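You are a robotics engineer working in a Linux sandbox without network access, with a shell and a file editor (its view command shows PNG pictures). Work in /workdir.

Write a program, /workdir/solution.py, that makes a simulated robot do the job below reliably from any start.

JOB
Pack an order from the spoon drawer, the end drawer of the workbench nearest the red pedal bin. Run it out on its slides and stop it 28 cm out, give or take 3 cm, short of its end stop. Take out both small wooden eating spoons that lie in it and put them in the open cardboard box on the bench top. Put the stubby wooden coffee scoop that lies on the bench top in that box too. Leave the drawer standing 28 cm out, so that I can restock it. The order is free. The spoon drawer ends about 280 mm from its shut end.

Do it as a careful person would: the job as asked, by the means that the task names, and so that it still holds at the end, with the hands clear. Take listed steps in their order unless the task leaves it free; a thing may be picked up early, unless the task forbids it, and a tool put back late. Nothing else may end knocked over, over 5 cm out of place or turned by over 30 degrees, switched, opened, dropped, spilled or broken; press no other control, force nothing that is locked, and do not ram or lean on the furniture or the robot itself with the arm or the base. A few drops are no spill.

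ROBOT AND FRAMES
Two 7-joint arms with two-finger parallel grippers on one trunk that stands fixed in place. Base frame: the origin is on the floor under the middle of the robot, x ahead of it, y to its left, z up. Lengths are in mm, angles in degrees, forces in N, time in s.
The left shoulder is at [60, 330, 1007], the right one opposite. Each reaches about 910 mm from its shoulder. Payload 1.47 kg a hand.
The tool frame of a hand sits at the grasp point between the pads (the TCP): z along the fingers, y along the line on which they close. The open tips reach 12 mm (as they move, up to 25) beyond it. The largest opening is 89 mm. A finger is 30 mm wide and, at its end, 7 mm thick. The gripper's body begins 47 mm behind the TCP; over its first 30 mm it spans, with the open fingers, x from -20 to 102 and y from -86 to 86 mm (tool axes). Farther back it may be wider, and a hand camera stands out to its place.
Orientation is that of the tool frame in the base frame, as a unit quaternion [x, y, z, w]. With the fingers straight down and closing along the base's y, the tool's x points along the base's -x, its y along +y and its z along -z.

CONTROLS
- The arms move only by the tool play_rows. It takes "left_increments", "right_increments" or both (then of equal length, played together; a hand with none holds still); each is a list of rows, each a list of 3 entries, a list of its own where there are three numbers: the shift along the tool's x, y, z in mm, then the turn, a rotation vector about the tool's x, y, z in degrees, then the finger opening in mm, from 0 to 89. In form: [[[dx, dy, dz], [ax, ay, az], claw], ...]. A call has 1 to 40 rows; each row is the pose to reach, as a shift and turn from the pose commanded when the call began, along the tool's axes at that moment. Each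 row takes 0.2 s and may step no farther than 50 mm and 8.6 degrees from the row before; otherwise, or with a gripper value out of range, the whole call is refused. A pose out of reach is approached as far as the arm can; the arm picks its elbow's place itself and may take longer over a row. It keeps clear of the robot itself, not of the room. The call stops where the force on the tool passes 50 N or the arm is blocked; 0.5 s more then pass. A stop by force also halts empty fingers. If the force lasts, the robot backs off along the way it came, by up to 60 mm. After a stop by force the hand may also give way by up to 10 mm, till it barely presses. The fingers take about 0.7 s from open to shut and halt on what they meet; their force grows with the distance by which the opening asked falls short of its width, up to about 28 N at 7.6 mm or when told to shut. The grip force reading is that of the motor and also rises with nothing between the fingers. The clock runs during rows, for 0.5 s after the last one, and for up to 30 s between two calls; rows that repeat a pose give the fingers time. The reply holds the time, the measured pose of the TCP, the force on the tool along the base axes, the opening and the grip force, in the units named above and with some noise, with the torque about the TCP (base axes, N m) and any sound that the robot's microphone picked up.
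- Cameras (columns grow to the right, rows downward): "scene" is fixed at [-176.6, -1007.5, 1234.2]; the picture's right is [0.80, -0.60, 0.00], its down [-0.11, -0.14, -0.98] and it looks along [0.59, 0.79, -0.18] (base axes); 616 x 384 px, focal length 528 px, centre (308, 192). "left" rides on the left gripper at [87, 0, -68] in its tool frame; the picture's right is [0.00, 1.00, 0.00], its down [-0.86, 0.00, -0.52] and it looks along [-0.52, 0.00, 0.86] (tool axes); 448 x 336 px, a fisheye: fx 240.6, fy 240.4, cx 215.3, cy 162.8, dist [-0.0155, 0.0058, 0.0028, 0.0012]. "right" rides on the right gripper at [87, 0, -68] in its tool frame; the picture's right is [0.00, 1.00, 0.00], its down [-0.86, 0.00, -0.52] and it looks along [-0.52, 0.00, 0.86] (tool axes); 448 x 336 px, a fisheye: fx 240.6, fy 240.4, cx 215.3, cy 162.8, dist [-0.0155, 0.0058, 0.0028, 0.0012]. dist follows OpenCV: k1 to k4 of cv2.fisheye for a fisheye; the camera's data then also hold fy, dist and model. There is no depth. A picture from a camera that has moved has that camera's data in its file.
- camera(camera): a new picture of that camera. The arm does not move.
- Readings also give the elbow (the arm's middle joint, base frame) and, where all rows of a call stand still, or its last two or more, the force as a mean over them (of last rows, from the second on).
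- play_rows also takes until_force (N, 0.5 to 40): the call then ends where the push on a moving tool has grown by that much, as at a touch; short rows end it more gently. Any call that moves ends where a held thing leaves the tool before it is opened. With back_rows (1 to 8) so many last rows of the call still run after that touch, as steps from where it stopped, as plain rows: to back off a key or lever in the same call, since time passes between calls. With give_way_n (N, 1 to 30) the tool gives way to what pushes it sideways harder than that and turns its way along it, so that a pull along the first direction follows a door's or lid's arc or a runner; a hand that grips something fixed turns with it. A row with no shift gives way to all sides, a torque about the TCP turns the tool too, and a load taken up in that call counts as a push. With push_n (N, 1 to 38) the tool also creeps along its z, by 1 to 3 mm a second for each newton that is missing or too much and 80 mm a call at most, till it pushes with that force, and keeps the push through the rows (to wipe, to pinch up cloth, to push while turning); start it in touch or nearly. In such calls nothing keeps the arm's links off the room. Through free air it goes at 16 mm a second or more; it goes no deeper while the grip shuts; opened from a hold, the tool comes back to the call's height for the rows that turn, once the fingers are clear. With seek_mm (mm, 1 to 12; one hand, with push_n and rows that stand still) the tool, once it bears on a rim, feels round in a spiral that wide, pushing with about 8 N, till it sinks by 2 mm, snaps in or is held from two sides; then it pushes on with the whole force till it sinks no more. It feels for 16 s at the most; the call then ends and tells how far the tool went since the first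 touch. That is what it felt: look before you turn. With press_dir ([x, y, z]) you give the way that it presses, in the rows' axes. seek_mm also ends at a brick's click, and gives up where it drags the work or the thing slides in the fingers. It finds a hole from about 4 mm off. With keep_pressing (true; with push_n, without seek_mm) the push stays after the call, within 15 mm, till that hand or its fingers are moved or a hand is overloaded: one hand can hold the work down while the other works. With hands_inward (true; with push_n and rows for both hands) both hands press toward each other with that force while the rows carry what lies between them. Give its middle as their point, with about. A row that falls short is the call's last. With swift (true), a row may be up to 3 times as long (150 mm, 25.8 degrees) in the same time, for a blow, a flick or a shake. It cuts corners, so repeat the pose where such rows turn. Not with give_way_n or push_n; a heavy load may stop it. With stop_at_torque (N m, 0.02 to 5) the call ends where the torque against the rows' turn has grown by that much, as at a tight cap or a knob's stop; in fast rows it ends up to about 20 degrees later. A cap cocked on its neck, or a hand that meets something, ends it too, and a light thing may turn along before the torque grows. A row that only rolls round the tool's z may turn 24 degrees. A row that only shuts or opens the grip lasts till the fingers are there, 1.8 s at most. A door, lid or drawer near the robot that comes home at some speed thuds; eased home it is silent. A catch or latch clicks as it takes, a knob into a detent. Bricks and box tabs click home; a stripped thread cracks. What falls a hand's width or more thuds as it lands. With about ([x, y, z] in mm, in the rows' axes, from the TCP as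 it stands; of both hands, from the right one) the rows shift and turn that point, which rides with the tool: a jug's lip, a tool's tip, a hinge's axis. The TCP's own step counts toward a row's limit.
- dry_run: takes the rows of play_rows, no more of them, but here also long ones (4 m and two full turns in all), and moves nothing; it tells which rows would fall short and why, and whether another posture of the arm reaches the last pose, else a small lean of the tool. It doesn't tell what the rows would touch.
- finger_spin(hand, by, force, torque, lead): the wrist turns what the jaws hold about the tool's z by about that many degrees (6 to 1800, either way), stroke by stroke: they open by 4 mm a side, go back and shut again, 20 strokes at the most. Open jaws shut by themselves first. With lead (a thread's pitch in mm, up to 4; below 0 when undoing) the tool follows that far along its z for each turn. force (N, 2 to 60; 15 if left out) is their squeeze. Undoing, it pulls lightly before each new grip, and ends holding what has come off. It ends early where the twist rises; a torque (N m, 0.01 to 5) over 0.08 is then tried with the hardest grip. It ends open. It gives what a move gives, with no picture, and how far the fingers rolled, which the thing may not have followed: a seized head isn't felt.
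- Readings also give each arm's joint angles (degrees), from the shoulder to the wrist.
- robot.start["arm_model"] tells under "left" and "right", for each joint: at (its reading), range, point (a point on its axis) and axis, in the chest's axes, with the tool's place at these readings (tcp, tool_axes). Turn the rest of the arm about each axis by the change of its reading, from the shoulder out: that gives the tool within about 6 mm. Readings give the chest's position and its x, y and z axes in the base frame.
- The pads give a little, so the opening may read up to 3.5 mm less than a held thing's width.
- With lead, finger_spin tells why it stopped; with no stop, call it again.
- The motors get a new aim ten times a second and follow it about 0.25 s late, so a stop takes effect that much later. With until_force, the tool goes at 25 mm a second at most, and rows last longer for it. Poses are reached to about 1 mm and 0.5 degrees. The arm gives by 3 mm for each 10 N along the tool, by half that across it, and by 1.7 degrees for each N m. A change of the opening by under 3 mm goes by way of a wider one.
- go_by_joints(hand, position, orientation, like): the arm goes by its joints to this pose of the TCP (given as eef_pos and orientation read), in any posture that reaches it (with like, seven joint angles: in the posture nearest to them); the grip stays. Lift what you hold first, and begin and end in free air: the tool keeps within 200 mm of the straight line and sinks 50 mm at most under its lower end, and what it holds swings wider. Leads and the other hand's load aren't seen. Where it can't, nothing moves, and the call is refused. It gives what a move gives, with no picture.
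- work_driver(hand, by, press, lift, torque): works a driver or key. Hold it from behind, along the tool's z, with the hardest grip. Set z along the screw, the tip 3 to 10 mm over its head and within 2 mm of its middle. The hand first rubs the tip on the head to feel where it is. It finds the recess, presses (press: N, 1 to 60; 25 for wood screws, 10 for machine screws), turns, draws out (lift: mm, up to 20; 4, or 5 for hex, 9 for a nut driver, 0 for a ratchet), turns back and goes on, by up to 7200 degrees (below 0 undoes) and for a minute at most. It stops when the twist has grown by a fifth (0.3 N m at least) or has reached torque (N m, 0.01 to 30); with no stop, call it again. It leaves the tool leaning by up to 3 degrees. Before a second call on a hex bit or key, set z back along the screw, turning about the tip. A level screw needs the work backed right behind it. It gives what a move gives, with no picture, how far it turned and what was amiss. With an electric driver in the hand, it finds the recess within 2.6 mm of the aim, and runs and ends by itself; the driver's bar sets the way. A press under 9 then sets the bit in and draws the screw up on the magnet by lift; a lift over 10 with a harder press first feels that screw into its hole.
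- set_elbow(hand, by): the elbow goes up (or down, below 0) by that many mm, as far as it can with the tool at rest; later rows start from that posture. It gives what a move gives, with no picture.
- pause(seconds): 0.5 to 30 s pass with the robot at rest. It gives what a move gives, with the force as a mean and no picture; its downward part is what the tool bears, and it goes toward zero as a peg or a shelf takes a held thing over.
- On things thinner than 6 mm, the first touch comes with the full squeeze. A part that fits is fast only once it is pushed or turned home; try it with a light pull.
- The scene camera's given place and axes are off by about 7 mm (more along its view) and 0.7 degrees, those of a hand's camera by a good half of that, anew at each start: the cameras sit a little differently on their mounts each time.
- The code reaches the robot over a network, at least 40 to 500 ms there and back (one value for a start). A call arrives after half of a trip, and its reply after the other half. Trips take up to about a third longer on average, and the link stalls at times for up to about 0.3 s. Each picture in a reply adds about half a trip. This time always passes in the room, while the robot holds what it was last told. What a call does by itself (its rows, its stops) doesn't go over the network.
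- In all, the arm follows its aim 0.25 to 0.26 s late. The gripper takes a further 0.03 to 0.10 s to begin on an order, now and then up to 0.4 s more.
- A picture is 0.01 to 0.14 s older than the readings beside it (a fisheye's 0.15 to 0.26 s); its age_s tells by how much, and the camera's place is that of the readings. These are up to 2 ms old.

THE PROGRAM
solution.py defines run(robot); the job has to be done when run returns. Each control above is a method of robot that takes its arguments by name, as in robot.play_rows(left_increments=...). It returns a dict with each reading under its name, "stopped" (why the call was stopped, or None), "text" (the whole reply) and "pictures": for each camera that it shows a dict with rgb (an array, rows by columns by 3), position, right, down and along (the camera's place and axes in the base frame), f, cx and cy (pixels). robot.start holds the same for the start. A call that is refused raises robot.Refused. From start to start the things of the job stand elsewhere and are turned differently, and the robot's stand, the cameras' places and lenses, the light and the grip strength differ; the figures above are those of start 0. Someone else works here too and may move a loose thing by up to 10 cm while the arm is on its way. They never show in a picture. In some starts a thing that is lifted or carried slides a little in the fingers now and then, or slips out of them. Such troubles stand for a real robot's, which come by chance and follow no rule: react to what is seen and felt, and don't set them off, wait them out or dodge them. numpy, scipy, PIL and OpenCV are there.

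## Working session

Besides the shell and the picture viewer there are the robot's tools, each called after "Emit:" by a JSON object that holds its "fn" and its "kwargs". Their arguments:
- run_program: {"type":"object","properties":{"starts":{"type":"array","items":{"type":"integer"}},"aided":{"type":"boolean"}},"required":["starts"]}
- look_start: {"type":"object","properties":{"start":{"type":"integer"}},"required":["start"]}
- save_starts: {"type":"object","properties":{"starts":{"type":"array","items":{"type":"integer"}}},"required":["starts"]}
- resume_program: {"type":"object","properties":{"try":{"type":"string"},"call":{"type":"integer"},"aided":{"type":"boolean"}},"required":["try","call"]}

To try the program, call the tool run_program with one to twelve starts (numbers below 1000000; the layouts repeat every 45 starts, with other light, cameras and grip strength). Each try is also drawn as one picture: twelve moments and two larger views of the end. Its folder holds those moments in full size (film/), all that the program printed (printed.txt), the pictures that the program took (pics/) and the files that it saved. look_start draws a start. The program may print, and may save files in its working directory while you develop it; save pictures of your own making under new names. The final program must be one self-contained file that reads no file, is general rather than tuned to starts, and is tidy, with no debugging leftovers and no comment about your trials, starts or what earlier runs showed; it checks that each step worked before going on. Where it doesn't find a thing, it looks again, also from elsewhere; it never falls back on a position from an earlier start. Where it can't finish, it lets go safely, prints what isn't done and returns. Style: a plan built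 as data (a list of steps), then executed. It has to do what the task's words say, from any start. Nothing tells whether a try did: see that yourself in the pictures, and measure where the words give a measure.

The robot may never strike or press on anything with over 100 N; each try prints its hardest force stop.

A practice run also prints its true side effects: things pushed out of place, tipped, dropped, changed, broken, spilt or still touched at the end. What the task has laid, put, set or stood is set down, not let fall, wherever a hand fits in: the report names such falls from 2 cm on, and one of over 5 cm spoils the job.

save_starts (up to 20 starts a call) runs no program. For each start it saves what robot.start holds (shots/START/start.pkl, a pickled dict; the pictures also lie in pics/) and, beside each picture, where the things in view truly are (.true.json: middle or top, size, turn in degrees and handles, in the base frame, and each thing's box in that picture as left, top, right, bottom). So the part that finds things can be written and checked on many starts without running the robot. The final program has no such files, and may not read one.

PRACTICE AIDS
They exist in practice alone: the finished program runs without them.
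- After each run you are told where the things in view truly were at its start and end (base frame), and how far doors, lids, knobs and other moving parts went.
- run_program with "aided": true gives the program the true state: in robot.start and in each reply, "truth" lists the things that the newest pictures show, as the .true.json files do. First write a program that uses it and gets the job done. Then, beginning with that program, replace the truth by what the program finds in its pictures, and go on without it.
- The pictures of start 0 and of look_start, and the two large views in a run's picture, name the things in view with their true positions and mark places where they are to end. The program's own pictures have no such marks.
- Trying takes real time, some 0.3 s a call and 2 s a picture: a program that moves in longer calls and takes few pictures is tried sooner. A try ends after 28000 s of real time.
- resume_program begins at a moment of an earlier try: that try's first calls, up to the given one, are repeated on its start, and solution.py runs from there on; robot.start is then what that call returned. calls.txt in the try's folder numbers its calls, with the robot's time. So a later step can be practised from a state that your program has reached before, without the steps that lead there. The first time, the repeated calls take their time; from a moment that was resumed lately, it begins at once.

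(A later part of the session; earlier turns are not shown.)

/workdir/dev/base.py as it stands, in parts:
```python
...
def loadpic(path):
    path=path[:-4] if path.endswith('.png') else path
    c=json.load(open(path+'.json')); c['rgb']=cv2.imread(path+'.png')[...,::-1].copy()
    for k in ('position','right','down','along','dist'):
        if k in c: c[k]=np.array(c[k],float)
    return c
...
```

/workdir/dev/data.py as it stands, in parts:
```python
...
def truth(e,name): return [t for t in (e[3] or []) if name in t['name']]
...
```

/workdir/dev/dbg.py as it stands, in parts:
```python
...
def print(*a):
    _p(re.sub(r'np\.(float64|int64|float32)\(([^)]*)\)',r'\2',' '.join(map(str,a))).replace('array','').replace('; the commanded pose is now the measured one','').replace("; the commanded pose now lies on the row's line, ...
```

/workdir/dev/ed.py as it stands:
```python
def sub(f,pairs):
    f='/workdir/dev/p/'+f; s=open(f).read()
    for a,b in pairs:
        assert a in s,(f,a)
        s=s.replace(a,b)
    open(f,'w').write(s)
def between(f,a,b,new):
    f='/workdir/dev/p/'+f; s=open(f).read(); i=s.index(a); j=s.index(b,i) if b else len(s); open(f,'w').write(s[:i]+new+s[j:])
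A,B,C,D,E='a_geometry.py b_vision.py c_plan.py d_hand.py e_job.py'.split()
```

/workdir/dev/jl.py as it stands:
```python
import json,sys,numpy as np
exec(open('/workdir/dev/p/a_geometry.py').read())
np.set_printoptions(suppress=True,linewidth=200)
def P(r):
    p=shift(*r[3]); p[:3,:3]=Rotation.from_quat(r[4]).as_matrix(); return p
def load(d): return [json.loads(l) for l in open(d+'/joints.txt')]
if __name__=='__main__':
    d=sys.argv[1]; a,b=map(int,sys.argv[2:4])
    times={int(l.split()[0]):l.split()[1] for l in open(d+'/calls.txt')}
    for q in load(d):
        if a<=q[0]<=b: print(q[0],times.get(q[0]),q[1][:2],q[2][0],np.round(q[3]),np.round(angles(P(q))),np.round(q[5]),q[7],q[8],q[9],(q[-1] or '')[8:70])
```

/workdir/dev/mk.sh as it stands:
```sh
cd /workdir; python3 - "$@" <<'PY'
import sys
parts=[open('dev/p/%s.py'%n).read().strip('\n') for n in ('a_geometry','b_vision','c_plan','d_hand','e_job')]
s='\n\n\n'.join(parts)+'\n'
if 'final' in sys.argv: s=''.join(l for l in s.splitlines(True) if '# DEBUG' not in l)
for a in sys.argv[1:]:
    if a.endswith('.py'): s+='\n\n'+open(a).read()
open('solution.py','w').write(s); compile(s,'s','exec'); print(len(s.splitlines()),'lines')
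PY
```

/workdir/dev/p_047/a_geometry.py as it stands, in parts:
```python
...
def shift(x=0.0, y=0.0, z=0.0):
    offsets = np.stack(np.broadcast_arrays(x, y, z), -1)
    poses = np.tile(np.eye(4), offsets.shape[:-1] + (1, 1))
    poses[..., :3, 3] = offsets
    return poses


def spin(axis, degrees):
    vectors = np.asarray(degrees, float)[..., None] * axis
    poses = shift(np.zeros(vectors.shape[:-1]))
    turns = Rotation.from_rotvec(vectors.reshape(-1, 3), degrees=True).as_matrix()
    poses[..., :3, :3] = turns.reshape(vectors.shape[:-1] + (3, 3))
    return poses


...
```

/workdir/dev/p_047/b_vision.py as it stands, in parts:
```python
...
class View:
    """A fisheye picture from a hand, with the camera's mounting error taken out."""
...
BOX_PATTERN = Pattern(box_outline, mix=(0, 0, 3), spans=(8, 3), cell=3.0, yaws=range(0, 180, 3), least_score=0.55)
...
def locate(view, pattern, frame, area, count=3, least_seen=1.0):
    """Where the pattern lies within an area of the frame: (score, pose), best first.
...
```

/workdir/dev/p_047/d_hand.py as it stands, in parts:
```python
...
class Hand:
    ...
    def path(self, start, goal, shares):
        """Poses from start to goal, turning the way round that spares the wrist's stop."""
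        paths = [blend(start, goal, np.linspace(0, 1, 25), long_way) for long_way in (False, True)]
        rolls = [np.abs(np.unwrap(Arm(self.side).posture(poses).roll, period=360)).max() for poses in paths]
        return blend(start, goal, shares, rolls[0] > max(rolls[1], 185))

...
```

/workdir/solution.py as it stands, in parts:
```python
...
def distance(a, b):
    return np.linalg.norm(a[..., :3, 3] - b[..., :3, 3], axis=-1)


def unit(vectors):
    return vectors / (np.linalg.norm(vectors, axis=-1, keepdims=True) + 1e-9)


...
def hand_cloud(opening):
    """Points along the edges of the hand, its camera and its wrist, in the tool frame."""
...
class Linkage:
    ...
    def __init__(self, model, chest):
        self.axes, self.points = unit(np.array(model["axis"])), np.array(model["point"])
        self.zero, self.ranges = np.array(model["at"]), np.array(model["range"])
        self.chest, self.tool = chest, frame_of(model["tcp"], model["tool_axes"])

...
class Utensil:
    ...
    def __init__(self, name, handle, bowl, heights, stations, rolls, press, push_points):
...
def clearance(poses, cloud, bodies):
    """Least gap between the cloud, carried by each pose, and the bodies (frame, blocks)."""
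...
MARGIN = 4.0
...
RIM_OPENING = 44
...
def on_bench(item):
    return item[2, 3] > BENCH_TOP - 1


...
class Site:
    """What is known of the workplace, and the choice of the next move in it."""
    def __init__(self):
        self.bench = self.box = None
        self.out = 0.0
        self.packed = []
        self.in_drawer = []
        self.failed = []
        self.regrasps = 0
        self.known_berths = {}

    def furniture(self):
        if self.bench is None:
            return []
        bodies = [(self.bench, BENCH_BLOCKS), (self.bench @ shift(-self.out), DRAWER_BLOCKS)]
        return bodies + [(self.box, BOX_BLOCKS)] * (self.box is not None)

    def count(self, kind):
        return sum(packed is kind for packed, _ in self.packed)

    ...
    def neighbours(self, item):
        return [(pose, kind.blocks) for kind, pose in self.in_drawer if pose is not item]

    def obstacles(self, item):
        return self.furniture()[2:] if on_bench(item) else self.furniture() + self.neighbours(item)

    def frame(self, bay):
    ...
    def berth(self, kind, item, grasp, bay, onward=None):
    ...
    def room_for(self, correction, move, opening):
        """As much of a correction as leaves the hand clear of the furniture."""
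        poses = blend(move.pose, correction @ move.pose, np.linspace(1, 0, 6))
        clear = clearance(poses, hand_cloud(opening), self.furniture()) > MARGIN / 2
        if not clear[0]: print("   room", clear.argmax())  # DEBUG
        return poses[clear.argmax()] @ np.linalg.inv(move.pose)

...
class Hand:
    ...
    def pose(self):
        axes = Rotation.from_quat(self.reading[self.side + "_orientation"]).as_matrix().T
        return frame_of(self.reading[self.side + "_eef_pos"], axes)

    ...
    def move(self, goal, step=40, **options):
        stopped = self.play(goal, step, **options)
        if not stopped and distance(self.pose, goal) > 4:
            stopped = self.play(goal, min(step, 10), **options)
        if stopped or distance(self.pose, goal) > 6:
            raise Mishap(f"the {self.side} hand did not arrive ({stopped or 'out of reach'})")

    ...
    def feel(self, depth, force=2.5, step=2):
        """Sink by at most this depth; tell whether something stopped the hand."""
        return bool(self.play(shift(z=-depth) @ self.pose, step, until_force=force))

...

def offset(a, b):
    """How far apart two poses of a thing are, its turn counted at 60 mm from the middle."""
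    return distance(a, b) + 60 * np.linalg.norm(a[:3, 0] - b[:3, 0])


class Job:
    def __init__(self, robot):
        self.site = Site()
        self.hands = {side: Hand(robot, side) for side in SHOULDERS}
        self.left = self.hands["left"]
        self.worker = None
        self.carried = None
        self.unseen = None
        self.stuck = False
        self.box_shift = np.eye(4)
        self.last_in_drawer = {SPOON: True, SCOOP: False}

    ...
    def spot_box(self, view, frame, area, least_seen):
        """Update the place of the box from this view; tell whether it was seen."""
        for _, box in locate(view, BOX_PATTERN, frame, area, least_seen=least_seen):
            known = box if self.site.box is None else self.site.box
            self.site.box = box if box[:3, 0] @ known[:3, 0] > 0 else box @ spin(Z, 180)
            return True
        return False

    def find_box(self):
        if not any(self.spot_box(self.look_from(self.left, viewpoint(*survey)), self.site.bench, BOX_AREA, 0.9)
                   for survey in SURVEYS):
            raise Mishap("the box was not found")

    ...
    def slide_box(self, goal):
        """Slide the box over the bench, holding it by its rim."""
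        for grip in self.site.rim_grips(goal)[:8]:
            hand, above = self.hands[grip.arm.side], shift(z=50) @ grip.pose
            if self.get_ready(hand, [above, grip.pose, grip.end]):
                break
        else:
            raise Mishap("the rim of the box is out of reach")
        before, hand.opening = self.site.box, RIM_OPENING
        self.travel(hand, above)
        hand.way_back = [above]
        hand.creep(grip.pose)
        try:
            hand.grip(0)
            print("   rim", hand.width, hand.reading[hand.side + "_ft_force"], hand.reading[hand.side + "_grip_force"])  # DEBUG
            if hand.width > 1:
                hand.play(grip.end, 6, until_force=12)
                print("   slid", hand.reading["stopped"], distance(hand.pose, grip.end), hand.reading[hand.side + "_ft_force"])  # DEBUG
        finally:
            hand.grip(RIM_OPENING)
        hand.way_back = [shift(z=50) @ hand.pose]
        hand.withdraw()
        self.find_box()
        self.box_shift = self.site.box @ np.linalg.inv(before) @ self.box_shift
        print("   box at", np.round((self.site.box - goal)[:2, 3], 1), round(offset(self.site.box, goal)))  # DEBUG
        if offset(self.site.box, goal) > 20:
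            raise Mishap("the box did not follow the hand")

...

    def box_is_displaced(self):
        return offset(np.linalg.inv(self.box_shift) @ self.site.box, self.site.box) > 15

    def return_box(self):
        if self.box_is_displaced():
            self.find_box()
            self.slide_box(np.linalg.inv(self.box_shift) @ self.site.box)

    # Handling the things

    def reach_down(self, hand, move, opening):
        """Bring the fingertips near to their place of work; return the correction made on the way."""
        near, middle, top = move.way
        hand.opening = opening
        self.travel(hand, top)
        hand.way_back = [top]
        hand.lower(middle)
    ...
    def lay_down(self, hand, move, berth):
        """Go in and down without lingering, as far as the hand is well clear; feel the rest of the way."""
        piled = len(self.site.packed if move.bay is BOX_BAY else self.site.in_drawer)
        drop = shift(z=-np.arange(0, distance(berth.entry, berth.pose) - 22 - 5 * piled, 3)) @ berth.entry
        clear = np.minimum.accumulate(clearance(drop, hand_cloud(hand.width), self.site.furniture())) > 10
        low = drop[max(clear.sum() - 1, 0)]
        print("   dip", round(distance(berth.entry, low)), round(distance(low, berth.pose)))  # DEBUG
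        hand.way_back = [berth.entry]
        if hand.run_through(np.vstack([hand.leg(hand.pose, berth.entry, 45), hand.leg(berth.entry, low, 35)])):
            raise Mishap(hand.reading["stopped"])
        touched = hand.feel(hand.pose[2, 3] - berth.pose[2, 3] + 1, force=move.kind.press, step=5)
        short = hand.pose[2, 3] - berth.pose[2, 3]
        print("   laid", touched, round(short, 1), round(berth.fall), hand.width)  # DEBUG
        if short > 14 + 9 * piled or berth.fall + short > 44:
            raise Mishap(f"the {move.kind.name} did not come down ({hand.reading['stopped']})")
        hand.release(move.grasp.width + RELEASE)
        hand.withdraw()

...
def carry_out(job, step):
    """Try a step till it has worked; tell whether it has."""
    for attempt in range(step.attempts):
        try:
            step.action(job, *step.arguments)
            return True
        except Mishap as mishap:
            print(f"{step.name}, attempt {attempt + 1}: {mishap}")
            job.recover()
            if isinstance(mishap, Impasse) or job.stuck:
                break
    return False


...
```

View /workdir/pics/t.png

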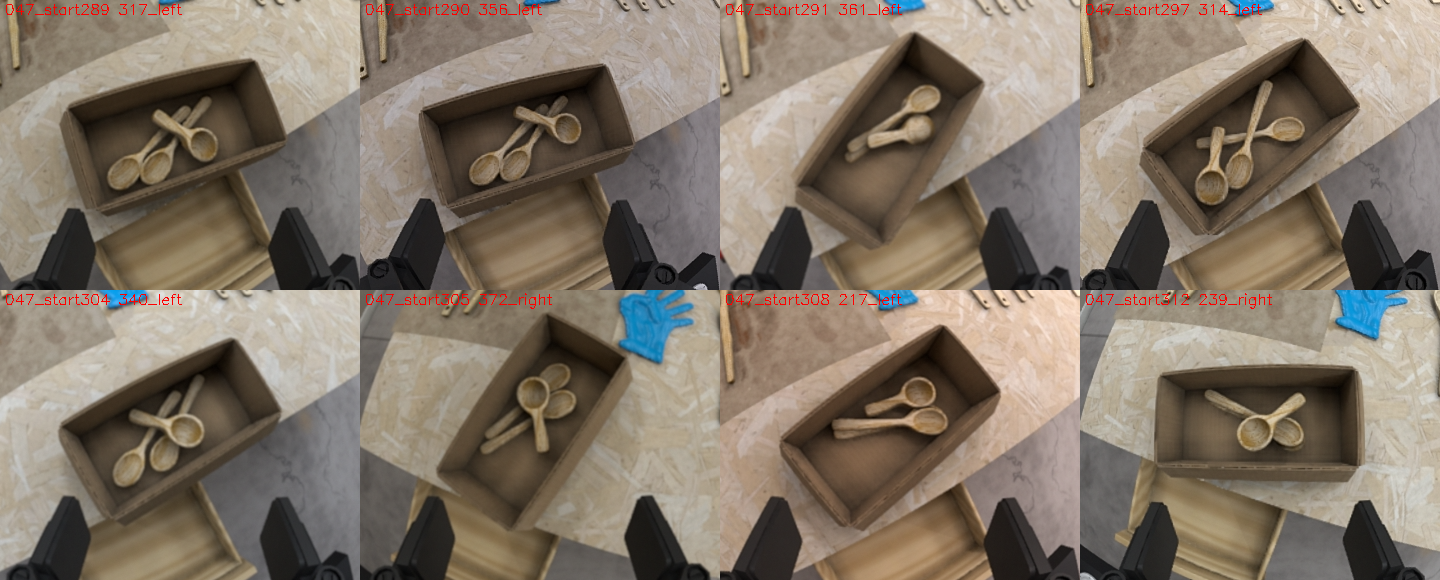

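```bash
cd /workdir; cat > dev/t_track.py <<'E'
import sys,glob,pickle; sys.path.insert(0,'/workdir/dev')
from base import loadpic
exec(open('/workdir/dev/p/a_geometry.py').read()+open('/workdir/dev/p/b_vision.py').read())
T=pickle.load(open('/workdir/dev/truth.pkl','rb')); d=sys.argv[1]; t=T[int(d.split('start')[1])%45]
box=shift(t['box']['centre'][0],t['box']['centre'][1],880)@spin(Z,t['box']['yaw'])
for f in sorted(glob.glob(d+'/pics/*.png')):
    if 'scene' in f: continue
    c=loadpic(f)
    if c['position'][2]<1100: continue
    tool=shift(z=5000); v=View(c,tool,89,np.zeros(6)); v.free[:]=1
    m=locate(v,BOX_PATTERN,box,(-120,120,-120,120),least_seen=0.75)
    if m: l=np.linalg.inv(box)@m[0][1]; print(f.split('/')[-1],round(m[0][0],2),np.round(l[:2,3]),round((np.degrees(np.arctan2(l[1,0],l[0,0]))+90)%180-90,1))
E
python3 dev/t_track.py runs/047_start305; python3 dev/jl.py runs/047_start305 236 262 | cut -c1-170
```

```text
000_right.png 0.62 [-2.  4.] -0.2
006_left.png 0.78 [-3.  2.] -0.1
014_left.png 0.68 [-3.  2.] -0.2
017_left.png 0.72 [-2. -3.] 0.3
021_left.png 0.77 [-3.  1.] 0.0
056_right.png 0.57 [-0.  9.] -0.3
059_right.png 0.67 [-2.  5.] -0.4
063_right.png 0.83 [-0.  4.] 0.4
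192_right.png 0.62 [-5.  1.] 0.5
283_right.png 0.87 [-2. -3.] -8.2
292_right.png 0.66 [ -4. -22.] -15.5
297_left.png 0.78 [ -5. -23.] -15.0
363_right.png 0.67 [  1. -24.] -15.1
372_right.png 0.57 [ -4. -20.] -15.4
236 561.0 pl r [654. -72. 727.] [ 37. -15. 158.] [  9.  50.  26.  98. -92.  44. -60.] [-0.3, -0.3, -0.2] [0.0, -0.02, -0.01] 37.2 
237 562.8 pl r [654. -72. 727.] [ 37. -15. 158.] [  9.  50.  26.  98. -92.  44. -60.] [-0.1, -0.5, -0.1] [0.0, -0.01, 0.0] 17.3 
238 564.3 pl r [655. -72. 740.] [ 37. -15. 158.] [  8.  48.  26.  98. -90.  45. -62.] [0.4, 0.4, -0.4] [0.0, 0.0, 0.02] 17.3 
239 573.1 pl r [506. -71. 866.] [ 37. -15. 158.] [  5.  13.  36. 129. -71.  45. -63.] [-0.4, 0.2, -0.4] [0.01, -0.02, -0.01] 17.3 
240 576.8 pl r [ 507.  -72. 1070.] [ 37. -15. 158.] [  5.  -9.  36. 118. -37.  55. -99.] [-0.2, 0.4, -1.0] [-0.01, 0.0, -0.01] 17.3 
241 580.2 pl r [ 569.  -33. 1150.] [ 20. -11. 105.] [ 12.  19.  36.  70. -33.  87. -60.] [0.0, 0.7, -0.4] [0.02, 0.05, 0.0] 17.3 
243 583.0 pl r [ 570.  -35. 1090.] [ 26.  20. 127.] [  -7.   -2.   35.  111.    9.   38. -104.] [1.0, 0.3, -0.3] [0.01, 0.02, -0.03] 17.3 
245 586.9 pl r [780. -36. 956.] [ 25.  19. 127.] [  2.  47.  30.  68. -18.  39. -99.] [0.1, -0.3, -0.5] [-0.01, 0.02, -0.05] 16.7 
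246 589.1 pl r [783. -35. 927.] [ 26.  19. 127.] [  2.  49.  29.  69. -19.  36. -98.] [0.0, 0.2, 0.7] [-0.06, -0.09, 0.04] 16.7 
247 590.7 pl r [782. -35. 927.] [ 26.  19. 127.] [  2.  49.  29.  69. -19.  36. -98.] [-1.2, 0.7, 0.4] [-0.01, -0.01, -0.01] 26.7 
248 594.3 pl r [ 782.  -39. 1090.] [ 26.  19. 127.] [   7.   48.   30.   42.  -16.   62. -101.] [-0.5, 0.2, -0.5] [0.0, 0.01, 0.02] 26.7 
250 599.9 pl r [ 758. -119. 1156.] [28. 19. 18.] [ 5. 32. 16. 56.  2. 61. -3.] [0.0, 0.3, -0.1] [0.03, -0.03, -0.03] 88.1 
252 603.6 go r [ 301. -479. 1250.] [0. 0. 0.] [-30. -26.  -1.  93.  -0. 113. -32.] [0.1, 1.4, -0.1] [0.01, 0.01, 0.0] 88.1 
254 608.3 pl l [ 558.   94. 1247.] [38. -5. -0.] [-32. -16.  52.  96.   3.  57.  22.] [0.1, -0.2, -0.3] [0.0, -0.01, 0.0] 88.7 
258 614.6 pl l [ 671.  101. 1069.] [ 4. -4. 47.] [ -1.  44.  46.  48. -29.  93.  79.] [-0.5, -0.1, -0.2] [0.01, 0.05, 0.0] 38.7 
259 616.0 pl l [ 668.  102. 1038.] [ 4. -3. 47.] [ -7.  42.  50.  58. -30.  86.  81.] [0.2, -0.5, -0.4] [-0.03, 0.02, -0.03] 38.7 
260 618.4 pl l [ 671.  102. 1003.] [ 4. -3. 47.] [ -9.  42.  49.  65. -30.  80.  81.] [-0.2, -1.0, 0.0] [-0.02, 0.04, 0.01] 38.7 
262 623.5 pl l [729. 104. 928.] [ 3. -4. 45.] [ -0.  57.  43.  48. -34.  80.  75.] [-0.1, 0.1, -0.4] [0.08, -0.03, 0.0] 38.7 
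```

```bash
cd /workdir; python3 - <<'E'
exec(open('/workdir/dev/ed.py').read())
sub(C,[("""        clear = clearance(poses, hand_cloud(opening), self.furniture()) > MARGIN / 2
        if not clear[0]: print("   room", clear.argmax())  # DEBUG
""","""        clear = clearance(poses, hand_cloud(opening), self.fixtures(move.item)) > MARGIN / 2
        if not clear[0]: print("   room", clear.argmax())  # DEBUG
"""),
("""    def obstacles(self, item):
        return self.furniture()[2:] if on_bench(item) else self.furniture() + self.neighbours(item)
""","""    def fixtures(self, item):
        \"\"\"The furniture that stands round a thing, without the bench top that it lies on.\"\"\"
        return self.furniture()[2:] if on_bench(item) else self.furniture()

    def obstacles(self, item):
        return self.fixtures(item) + self.neighbours(item)
"""),
("        self.bench = self.box = None\n","        self.bench = self.box = self.box_home = None\n"),
("""    def count(self, kind):""","""    def box_is_displaced(self):
        return offset(self.box, self.box_home) > 22

    def count(self, kind):""")])
sub(E,[("        self.box_shift = np.eye(4)\n",""),
("""            known = box if self.site.box is None else self.site.box
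            self.site.box = box if box[:3, 0] @ known[:3, 0] > 0 else box @ spin(Z, 180)
""","""            if self.site.box_home is None:
                self.site.box_home = box
            self.site.box = box if box[:3, 0] @ self.site.box_home[:3, 0] > 0 else box @ spin(Z, 180)
"""),
("        before, hand.opening = self.site.box, RIM_OPENING\n","        hand.opening = RIM_OPENING\n"),
("        self.box_shift = self.site.box @ np.linalg.inv(before) @ self.box_shift\n",""),
("self.box_is_displaced():\n                self.return_box()","self.site.box_is_displaced():\n                self.return_box()"),
("""def offset(a, b):
    \"\"\"How far apart two poses of a thing are, its turn counted at 60 mm from the middle.\"\"\"
    return distance(a, b) + 60 * np.linalg.norm(a[:3, 0] - b[:3, 0])


""",""),
("""        touched = hand.feel(hand.pose[2, 3] - berth.pose[2, 3] + 1, force=move.kind.press, step=5)
""","""        hand.feel(hand.pose[2, 3] - berth.pose[2, 3] + 1, force=move.kind.press, step=5)
"""),
("""print("   laid", touched,""","""print("   laid", bool(hand.reading["stopped"]),"""),
("""        except Mishap as mishap:
            print(f"{step""","""        except (Mishap, job.robot.Refused) as mishap:
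            print(f"{step"""),
("""    def __init__(self, robot):
        self.site = Site()""","""    def __init__(self, robot):
        self.robot = robot
        self.site = Site()"""),
])
between(E,"    def box_is_displaced(self):","    # Handling the things","""    def return_box(self):
        self.find_box()
        if self.site.box_is_displaced():
            self.slide_box(self.site.box_home)

""")
sub(A,[("""def unit(vectors):""",'''def offset(a, b):
    """How far apart two poses of a thing are, its turn counted at 60 mm from the middle."""
    return distance(a, b) + 60 * np.linalg.norm(a[:3, 0] - b[:3, 0])


def unit(vectors):''')])
E
sh dev/mk.sh final; python3 -m pyflakes solution.py; python3 -m pycodestyle --version; python3 -m black --version; awk 'length>110 {print FILENAME":"NR": "length}' solution.py | wc -l;  awk 'length>120' solution.py | wc -l; awk 'length>120 {print NR": "$0}' solution.py
```

```text
1633 lines
50
16
161:         return SimpleNamespace(wrist=wrist, roll=np.degrees(roll), spare=ARM_LENGTH - np.linalg.norm(wrist - shoulder, axis=-1))
196:                 miss = np.r_[(goal - tool)[:3, 3], 300 * Rotation.from_matrix(goal[:3, :3] @ tool[:3, :3].T).as_rotvec()]
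202:         seed = max((np.r_[like, roll] for roll in range(-165, 166, 15)), key=lambda joints: self.shape(joints)[0][:3, 0] @ pose[:3, 0])
275:                 bowl=(56.5, 29.5, 20.3), heights=(5, 5, 10), stations={-45: 0, -57: 0.3, -25: 0.5, -7: 1.5, 56.5: 3, -70: 7},
388: BENCH_PATTERN = Pattern(edges(([0, -350, 0], [0, BENCH_CORNER, 0], X), ([0, BENCH_CORNER, 0], [400, BENCH_CORNER, 0], -Y)),
471:                     offset = [i - reach, j - reach] + (before - after) / np.minimum(2 * (before - 2 * at + after), -1e-6)
554:     c = combinations(first=range(len(first_steps)), back=np.arange(0, 220, 30), aside=both_signs(0, 50), rise=(60, 95, 140))
667:     lead, foot, middle = np.where(low, tips[..., 0], -np.inf).max(1), *(np.average(tips[..., i], 1, low) for i in (0, 1))
717:                 totals = np.where(arm.allows(ends, bodies), costs + crowding(gaps) + FLIP * arm.flipped - gain / 3, np.inf)
805:         for grasp in cheapest(grasp for arm in ARMS + FLIPPED_ARMS * (bay is TRAY_BAY) for grasp in grasps(arm, kind, item, bodies)):
847:             if pull and (near_edge or any(clearance(item, other.cloud, [(probe.box, BOX_BLOCKS)]) < -10 for other, item in loose)):
894:             (way, cost_in), (exit_way, cost_out) = (way_out(option.arm, pose, 0, [], -self.bench[:3, 0], bodies, option.height > CREST)
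933:         self.linkage = Linkage(robot.start["arm_model"][side], frame_of(robot.start["chest position"], robot.start["chest axes"]))
1273:             matches = locate(view, Pattern(kind.outline, ON_DARK, least_score=least_score), self.site.box @ shift(z=BOX_FLOOR),
1459:         lookouts = [glance(shift(z=CARRY_HEIGHT + 80 - porch[2, 3]) @ porch, before[:3, 3] + 45 * Z, side) for side in (1, -1)]
1468:             return SimpleNamespace(entry=moved @ berth.entry, pose=moved @ berth.pose, lying=moved @ berth.lying, fall=berth.fall)
python3.13: No module named pyflakes
python3.13: No module named pycodestyle
python3.13: No module named black
```

```bash
cd /workdir; for f in dev/p/*.py; do awk -v f=$(basename $f | cut -c1) 'length>110 && !/# DEBUG/ {print f":"$0}' $f; done
```

```text
a:    body += [[[38 * np.cos(a), 38 * np.sin(a), z] for z in (-150, -270)] for a in np.radians(range(15, 180, 30))]
a:        return SimpleNamespace(wrist=wrist, roll=np.degrees(roll), spare=ARM_LENGTH - np.linalg.norm(wrist - shoulder, axis=-1))
a:        return (arm.spare > 6) & (np.abs(arm.roll) < 142 + 10 * self.flipped) & (room > WRIST_RADIUS) & leaning
a:        points, ends = np.moveaxis(apply(links[:-1], np.stack([self.points, self.points + self.axes], 1)), 1, 0)
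a:                miss = np.r_[(goal - tool)[:3, 3], 300 * Rotation.from_matrix(goal[:3, :3] @ tool[:3, :3].T).as_rotvec()]
a:        seed = max((np.r_[like, roll] for roll in range(-165, 166, 15)), key=lambda joints: self.shape(joints)[0][:3, 0] @ pose[:3, 0])
a:        self.blocks = [([x.min(), -self.handle[:, 1].max(), -20], [centre, self.handle[:, 1].max(), heights[1] + 4]),
a:                bowl=(56.5, 29.5, 20.3), heights=(5, 5, 10), stations={-45: 0, -57: 0.3, -25: 0.5, -7: 1.5, 56.5: 3, -70: 7},
b:            corner = BOX_PROFILE[np.argmax((BOX_PROFILE[:, axis] - eye @ normal) / (eye[2] - BOX_PROFILE[:, 2]))]
b:BENCH_PATTERN = Pattern(edges(([0, -350, 0], [0, BENCH_CORNER, 0], X), ([0, BENCH_CORNER, 0], [400, BENCH_CORNER, 0], -Y)),
b:BOX_PATTERN = Pattern(box_outline, mix=(0, 0, 3), spans=(8, 3), cell=3.0, yaws=range(0, 180, 3), least_score=0.55)
b:        sides = apply(placed(guess), np.stack([outline[0] + span * outline[1], outline[0] - span * outline[1]]))
b:            for r, c in np.mgrid[margin:grid.shape[0] - margin:12, margin:grid.shape[1] - margin:12].reshape(2, -1).T:
b:                                          grains[a][r - half:r + half + 1, c - half:c + half + 1], cv2.TM_CCOEFF_NORMED)
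b:                    offset = [i - reach, j - reach] + (before - after) / np.minimum(2 * (before - 2 * at + after), -1e-6)
b:                    pairs.append((grid[r, c], grid[r, c] + offset @ [grid[1, 0] - grid[0, 0], grid[0, 1] - grid[0, 0]]))
c:    c = combinations(station=list(kind.stations), flip=(0, 180), pitch=both_signs(0, 15, 30, 40, 48, 54, 60, 66),
c:    c = combinations(first=range(len(first_steps)), back=np.arange(0, 220, 30), aside=both_signs(0, 50), rise=(60, 95, 140))
c:    middle = shift(*(np.outer(outward, c.back) + np.outer(np.cross(Z, outward), c.aside) + np.outer(Z, c.rise))) @ start
c:                gaps = np.minimum(gaps, clearance(poses, load, bodies) + MARGIN + 0.5 - load_gap * (b is not top))
c:        self.floor, self.rim, self.inside, self.walls, self.spacing = floor, rim, inside, np.float32(walls), spacing
c:        return SimpleNamespace(pose=poses[best], entry=entries[best], lying=lying[best], fall=falls[chosen[best]],
c:    c = combinations(lean=(0, 12, 24, 36, 42, 47, 53, 59), toward=np.radians(range(0, 360, 20)), yaw=range(0, 360, 15))
c:    lead, foot, middle = np.where(low, tips[..., 0], -np.inf).max(1), *(np.average(tips[..., i], 1, low) for i in (0, 1))
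c:        outcomes = {length: pushed(kind, item, touch.contact, length * direction, bodies) for length in (20, 40, 65)}
c:                totals = np.where(arm.allows(ends, bodies), costs + crowding(gaps) + FLIP * arm.flipped - gain / 3, np.inf)
c:        return (np.abs(apply(np.linalg.inv(self.box), np.array(sight))[:, :2]) < BOX_PROFILE[0, :2]).all(1).any()
c:        for grasp in cheapest(grasp for arm in ARMS + FLIPPED_ARMS * (bay is TRAY_BAY) for grasp in grasps(arm, kind, item, bodies)):
c:                move = SimpleNamespace(action="carry", kind=kind, item=item, arm=grasp.arm, pose=grasp.pose, way=way,
c:            if pull and (near_edge or any(clearance(item, other.cloud, [(probe.box, BOX_BLOCKS)]) < -10 for other, item in loose)):
c:        c = combinations(wall=(0, 90, 180, 270), along=(-15, 0, 15), flip=(90, 270), pitch=both_signs(0, 15, 30, 42))
c:            stops = np.stack([box @ shift(z=height) @ poses for box in (self.box, goal) for height in (0, 50)])
c:            costs = (c.pitch / 30) ** 2 + np.abs(c.along) / 15 + 40 / np.maximum(arm.posture(stops).spare.min(0), 1)
c:            (way, cost_in), (exit_way, cost_out) = (way_out(option.arm, pose, 0, [], -self.bench[:3, 0], bodies, option.height > CREST)
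c:                yield SimpleNamespace(action="nudge", kind=kind, item=item, way=way, exit_way=exit_way, **vars(option))
d:        self.linkage = Linkage(robot.start["arm_model"][side], frame_of(robot.start["chest position"], robot.start["chest axes"]))
d:                                                   orientation=orientation.tolist(), like=np.float64(like).tolist())
d:        return np.vstack([self.path(a, b, np.arange(1, n + 1) / n) for a, b, n in zip(stops, stops[1:], counts)])
e:            corners = locate(view, BENCH_PATTERN, shift(z=BENCH_TOP), (480, 770, -220, 170), count=4, least_seen=0.7)
e:                for _, pose in locate(view, BENCH_PATTERN, corners[0], (-25, 25, -25, 25), count=1, least_seen=0.5)]
e:        if not any(self.spot_box(self.look_from(self.left, viewpoint(*survey)), self.site.bench, BOX_AREA, 0.9)
e:            items = distinct(locate(view, utensil_pattern(kind, ON_PALE), self.site.bench, BENCH_AREA, count=8))
e:            view = self.look_from(hand, viewpoint(self.site.box[:3, 3] + [15, 0, BOX_RIM], 300, lean, aside, aside))
e:            matches = locate(view, Pattern(kind.outline, ON_DARK, least_score=least_score), self.site.box @ shift(z=BOX_FLOOR),
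e:            return [at_handle(-35, 35), at_handle(-15, 205, 30, -45) if site.out > 150 else at_handle(-70, 110, 40)]
e:            if height < CREST or move.in_bowl or not tries_left or hand.play(behind @ hand.pose, 2, until_force=2.5):
e:        lookouts = [glance(shift(z=CARRY_HEIGHT + 80 - porch[2, 3]) @ porch, before[:3, 3] + 45 * Z, side) for side in (1, -1)]
e:            return SimpleNamespace(entry=moved @ berth.entry, pose=moved @ berth.pose, lying=moved @ berth.lying, fall=berth.fall)
e:        if hand.run_through(np.vstack([hand.leg(hand.pose, berth.entry, 45), hand.leg(berth.entry, low, 35)])):
e:    print("Not done: " + "; ".join(step.name for step in left_to_do) if left_to_do else "The order is packed.")
```

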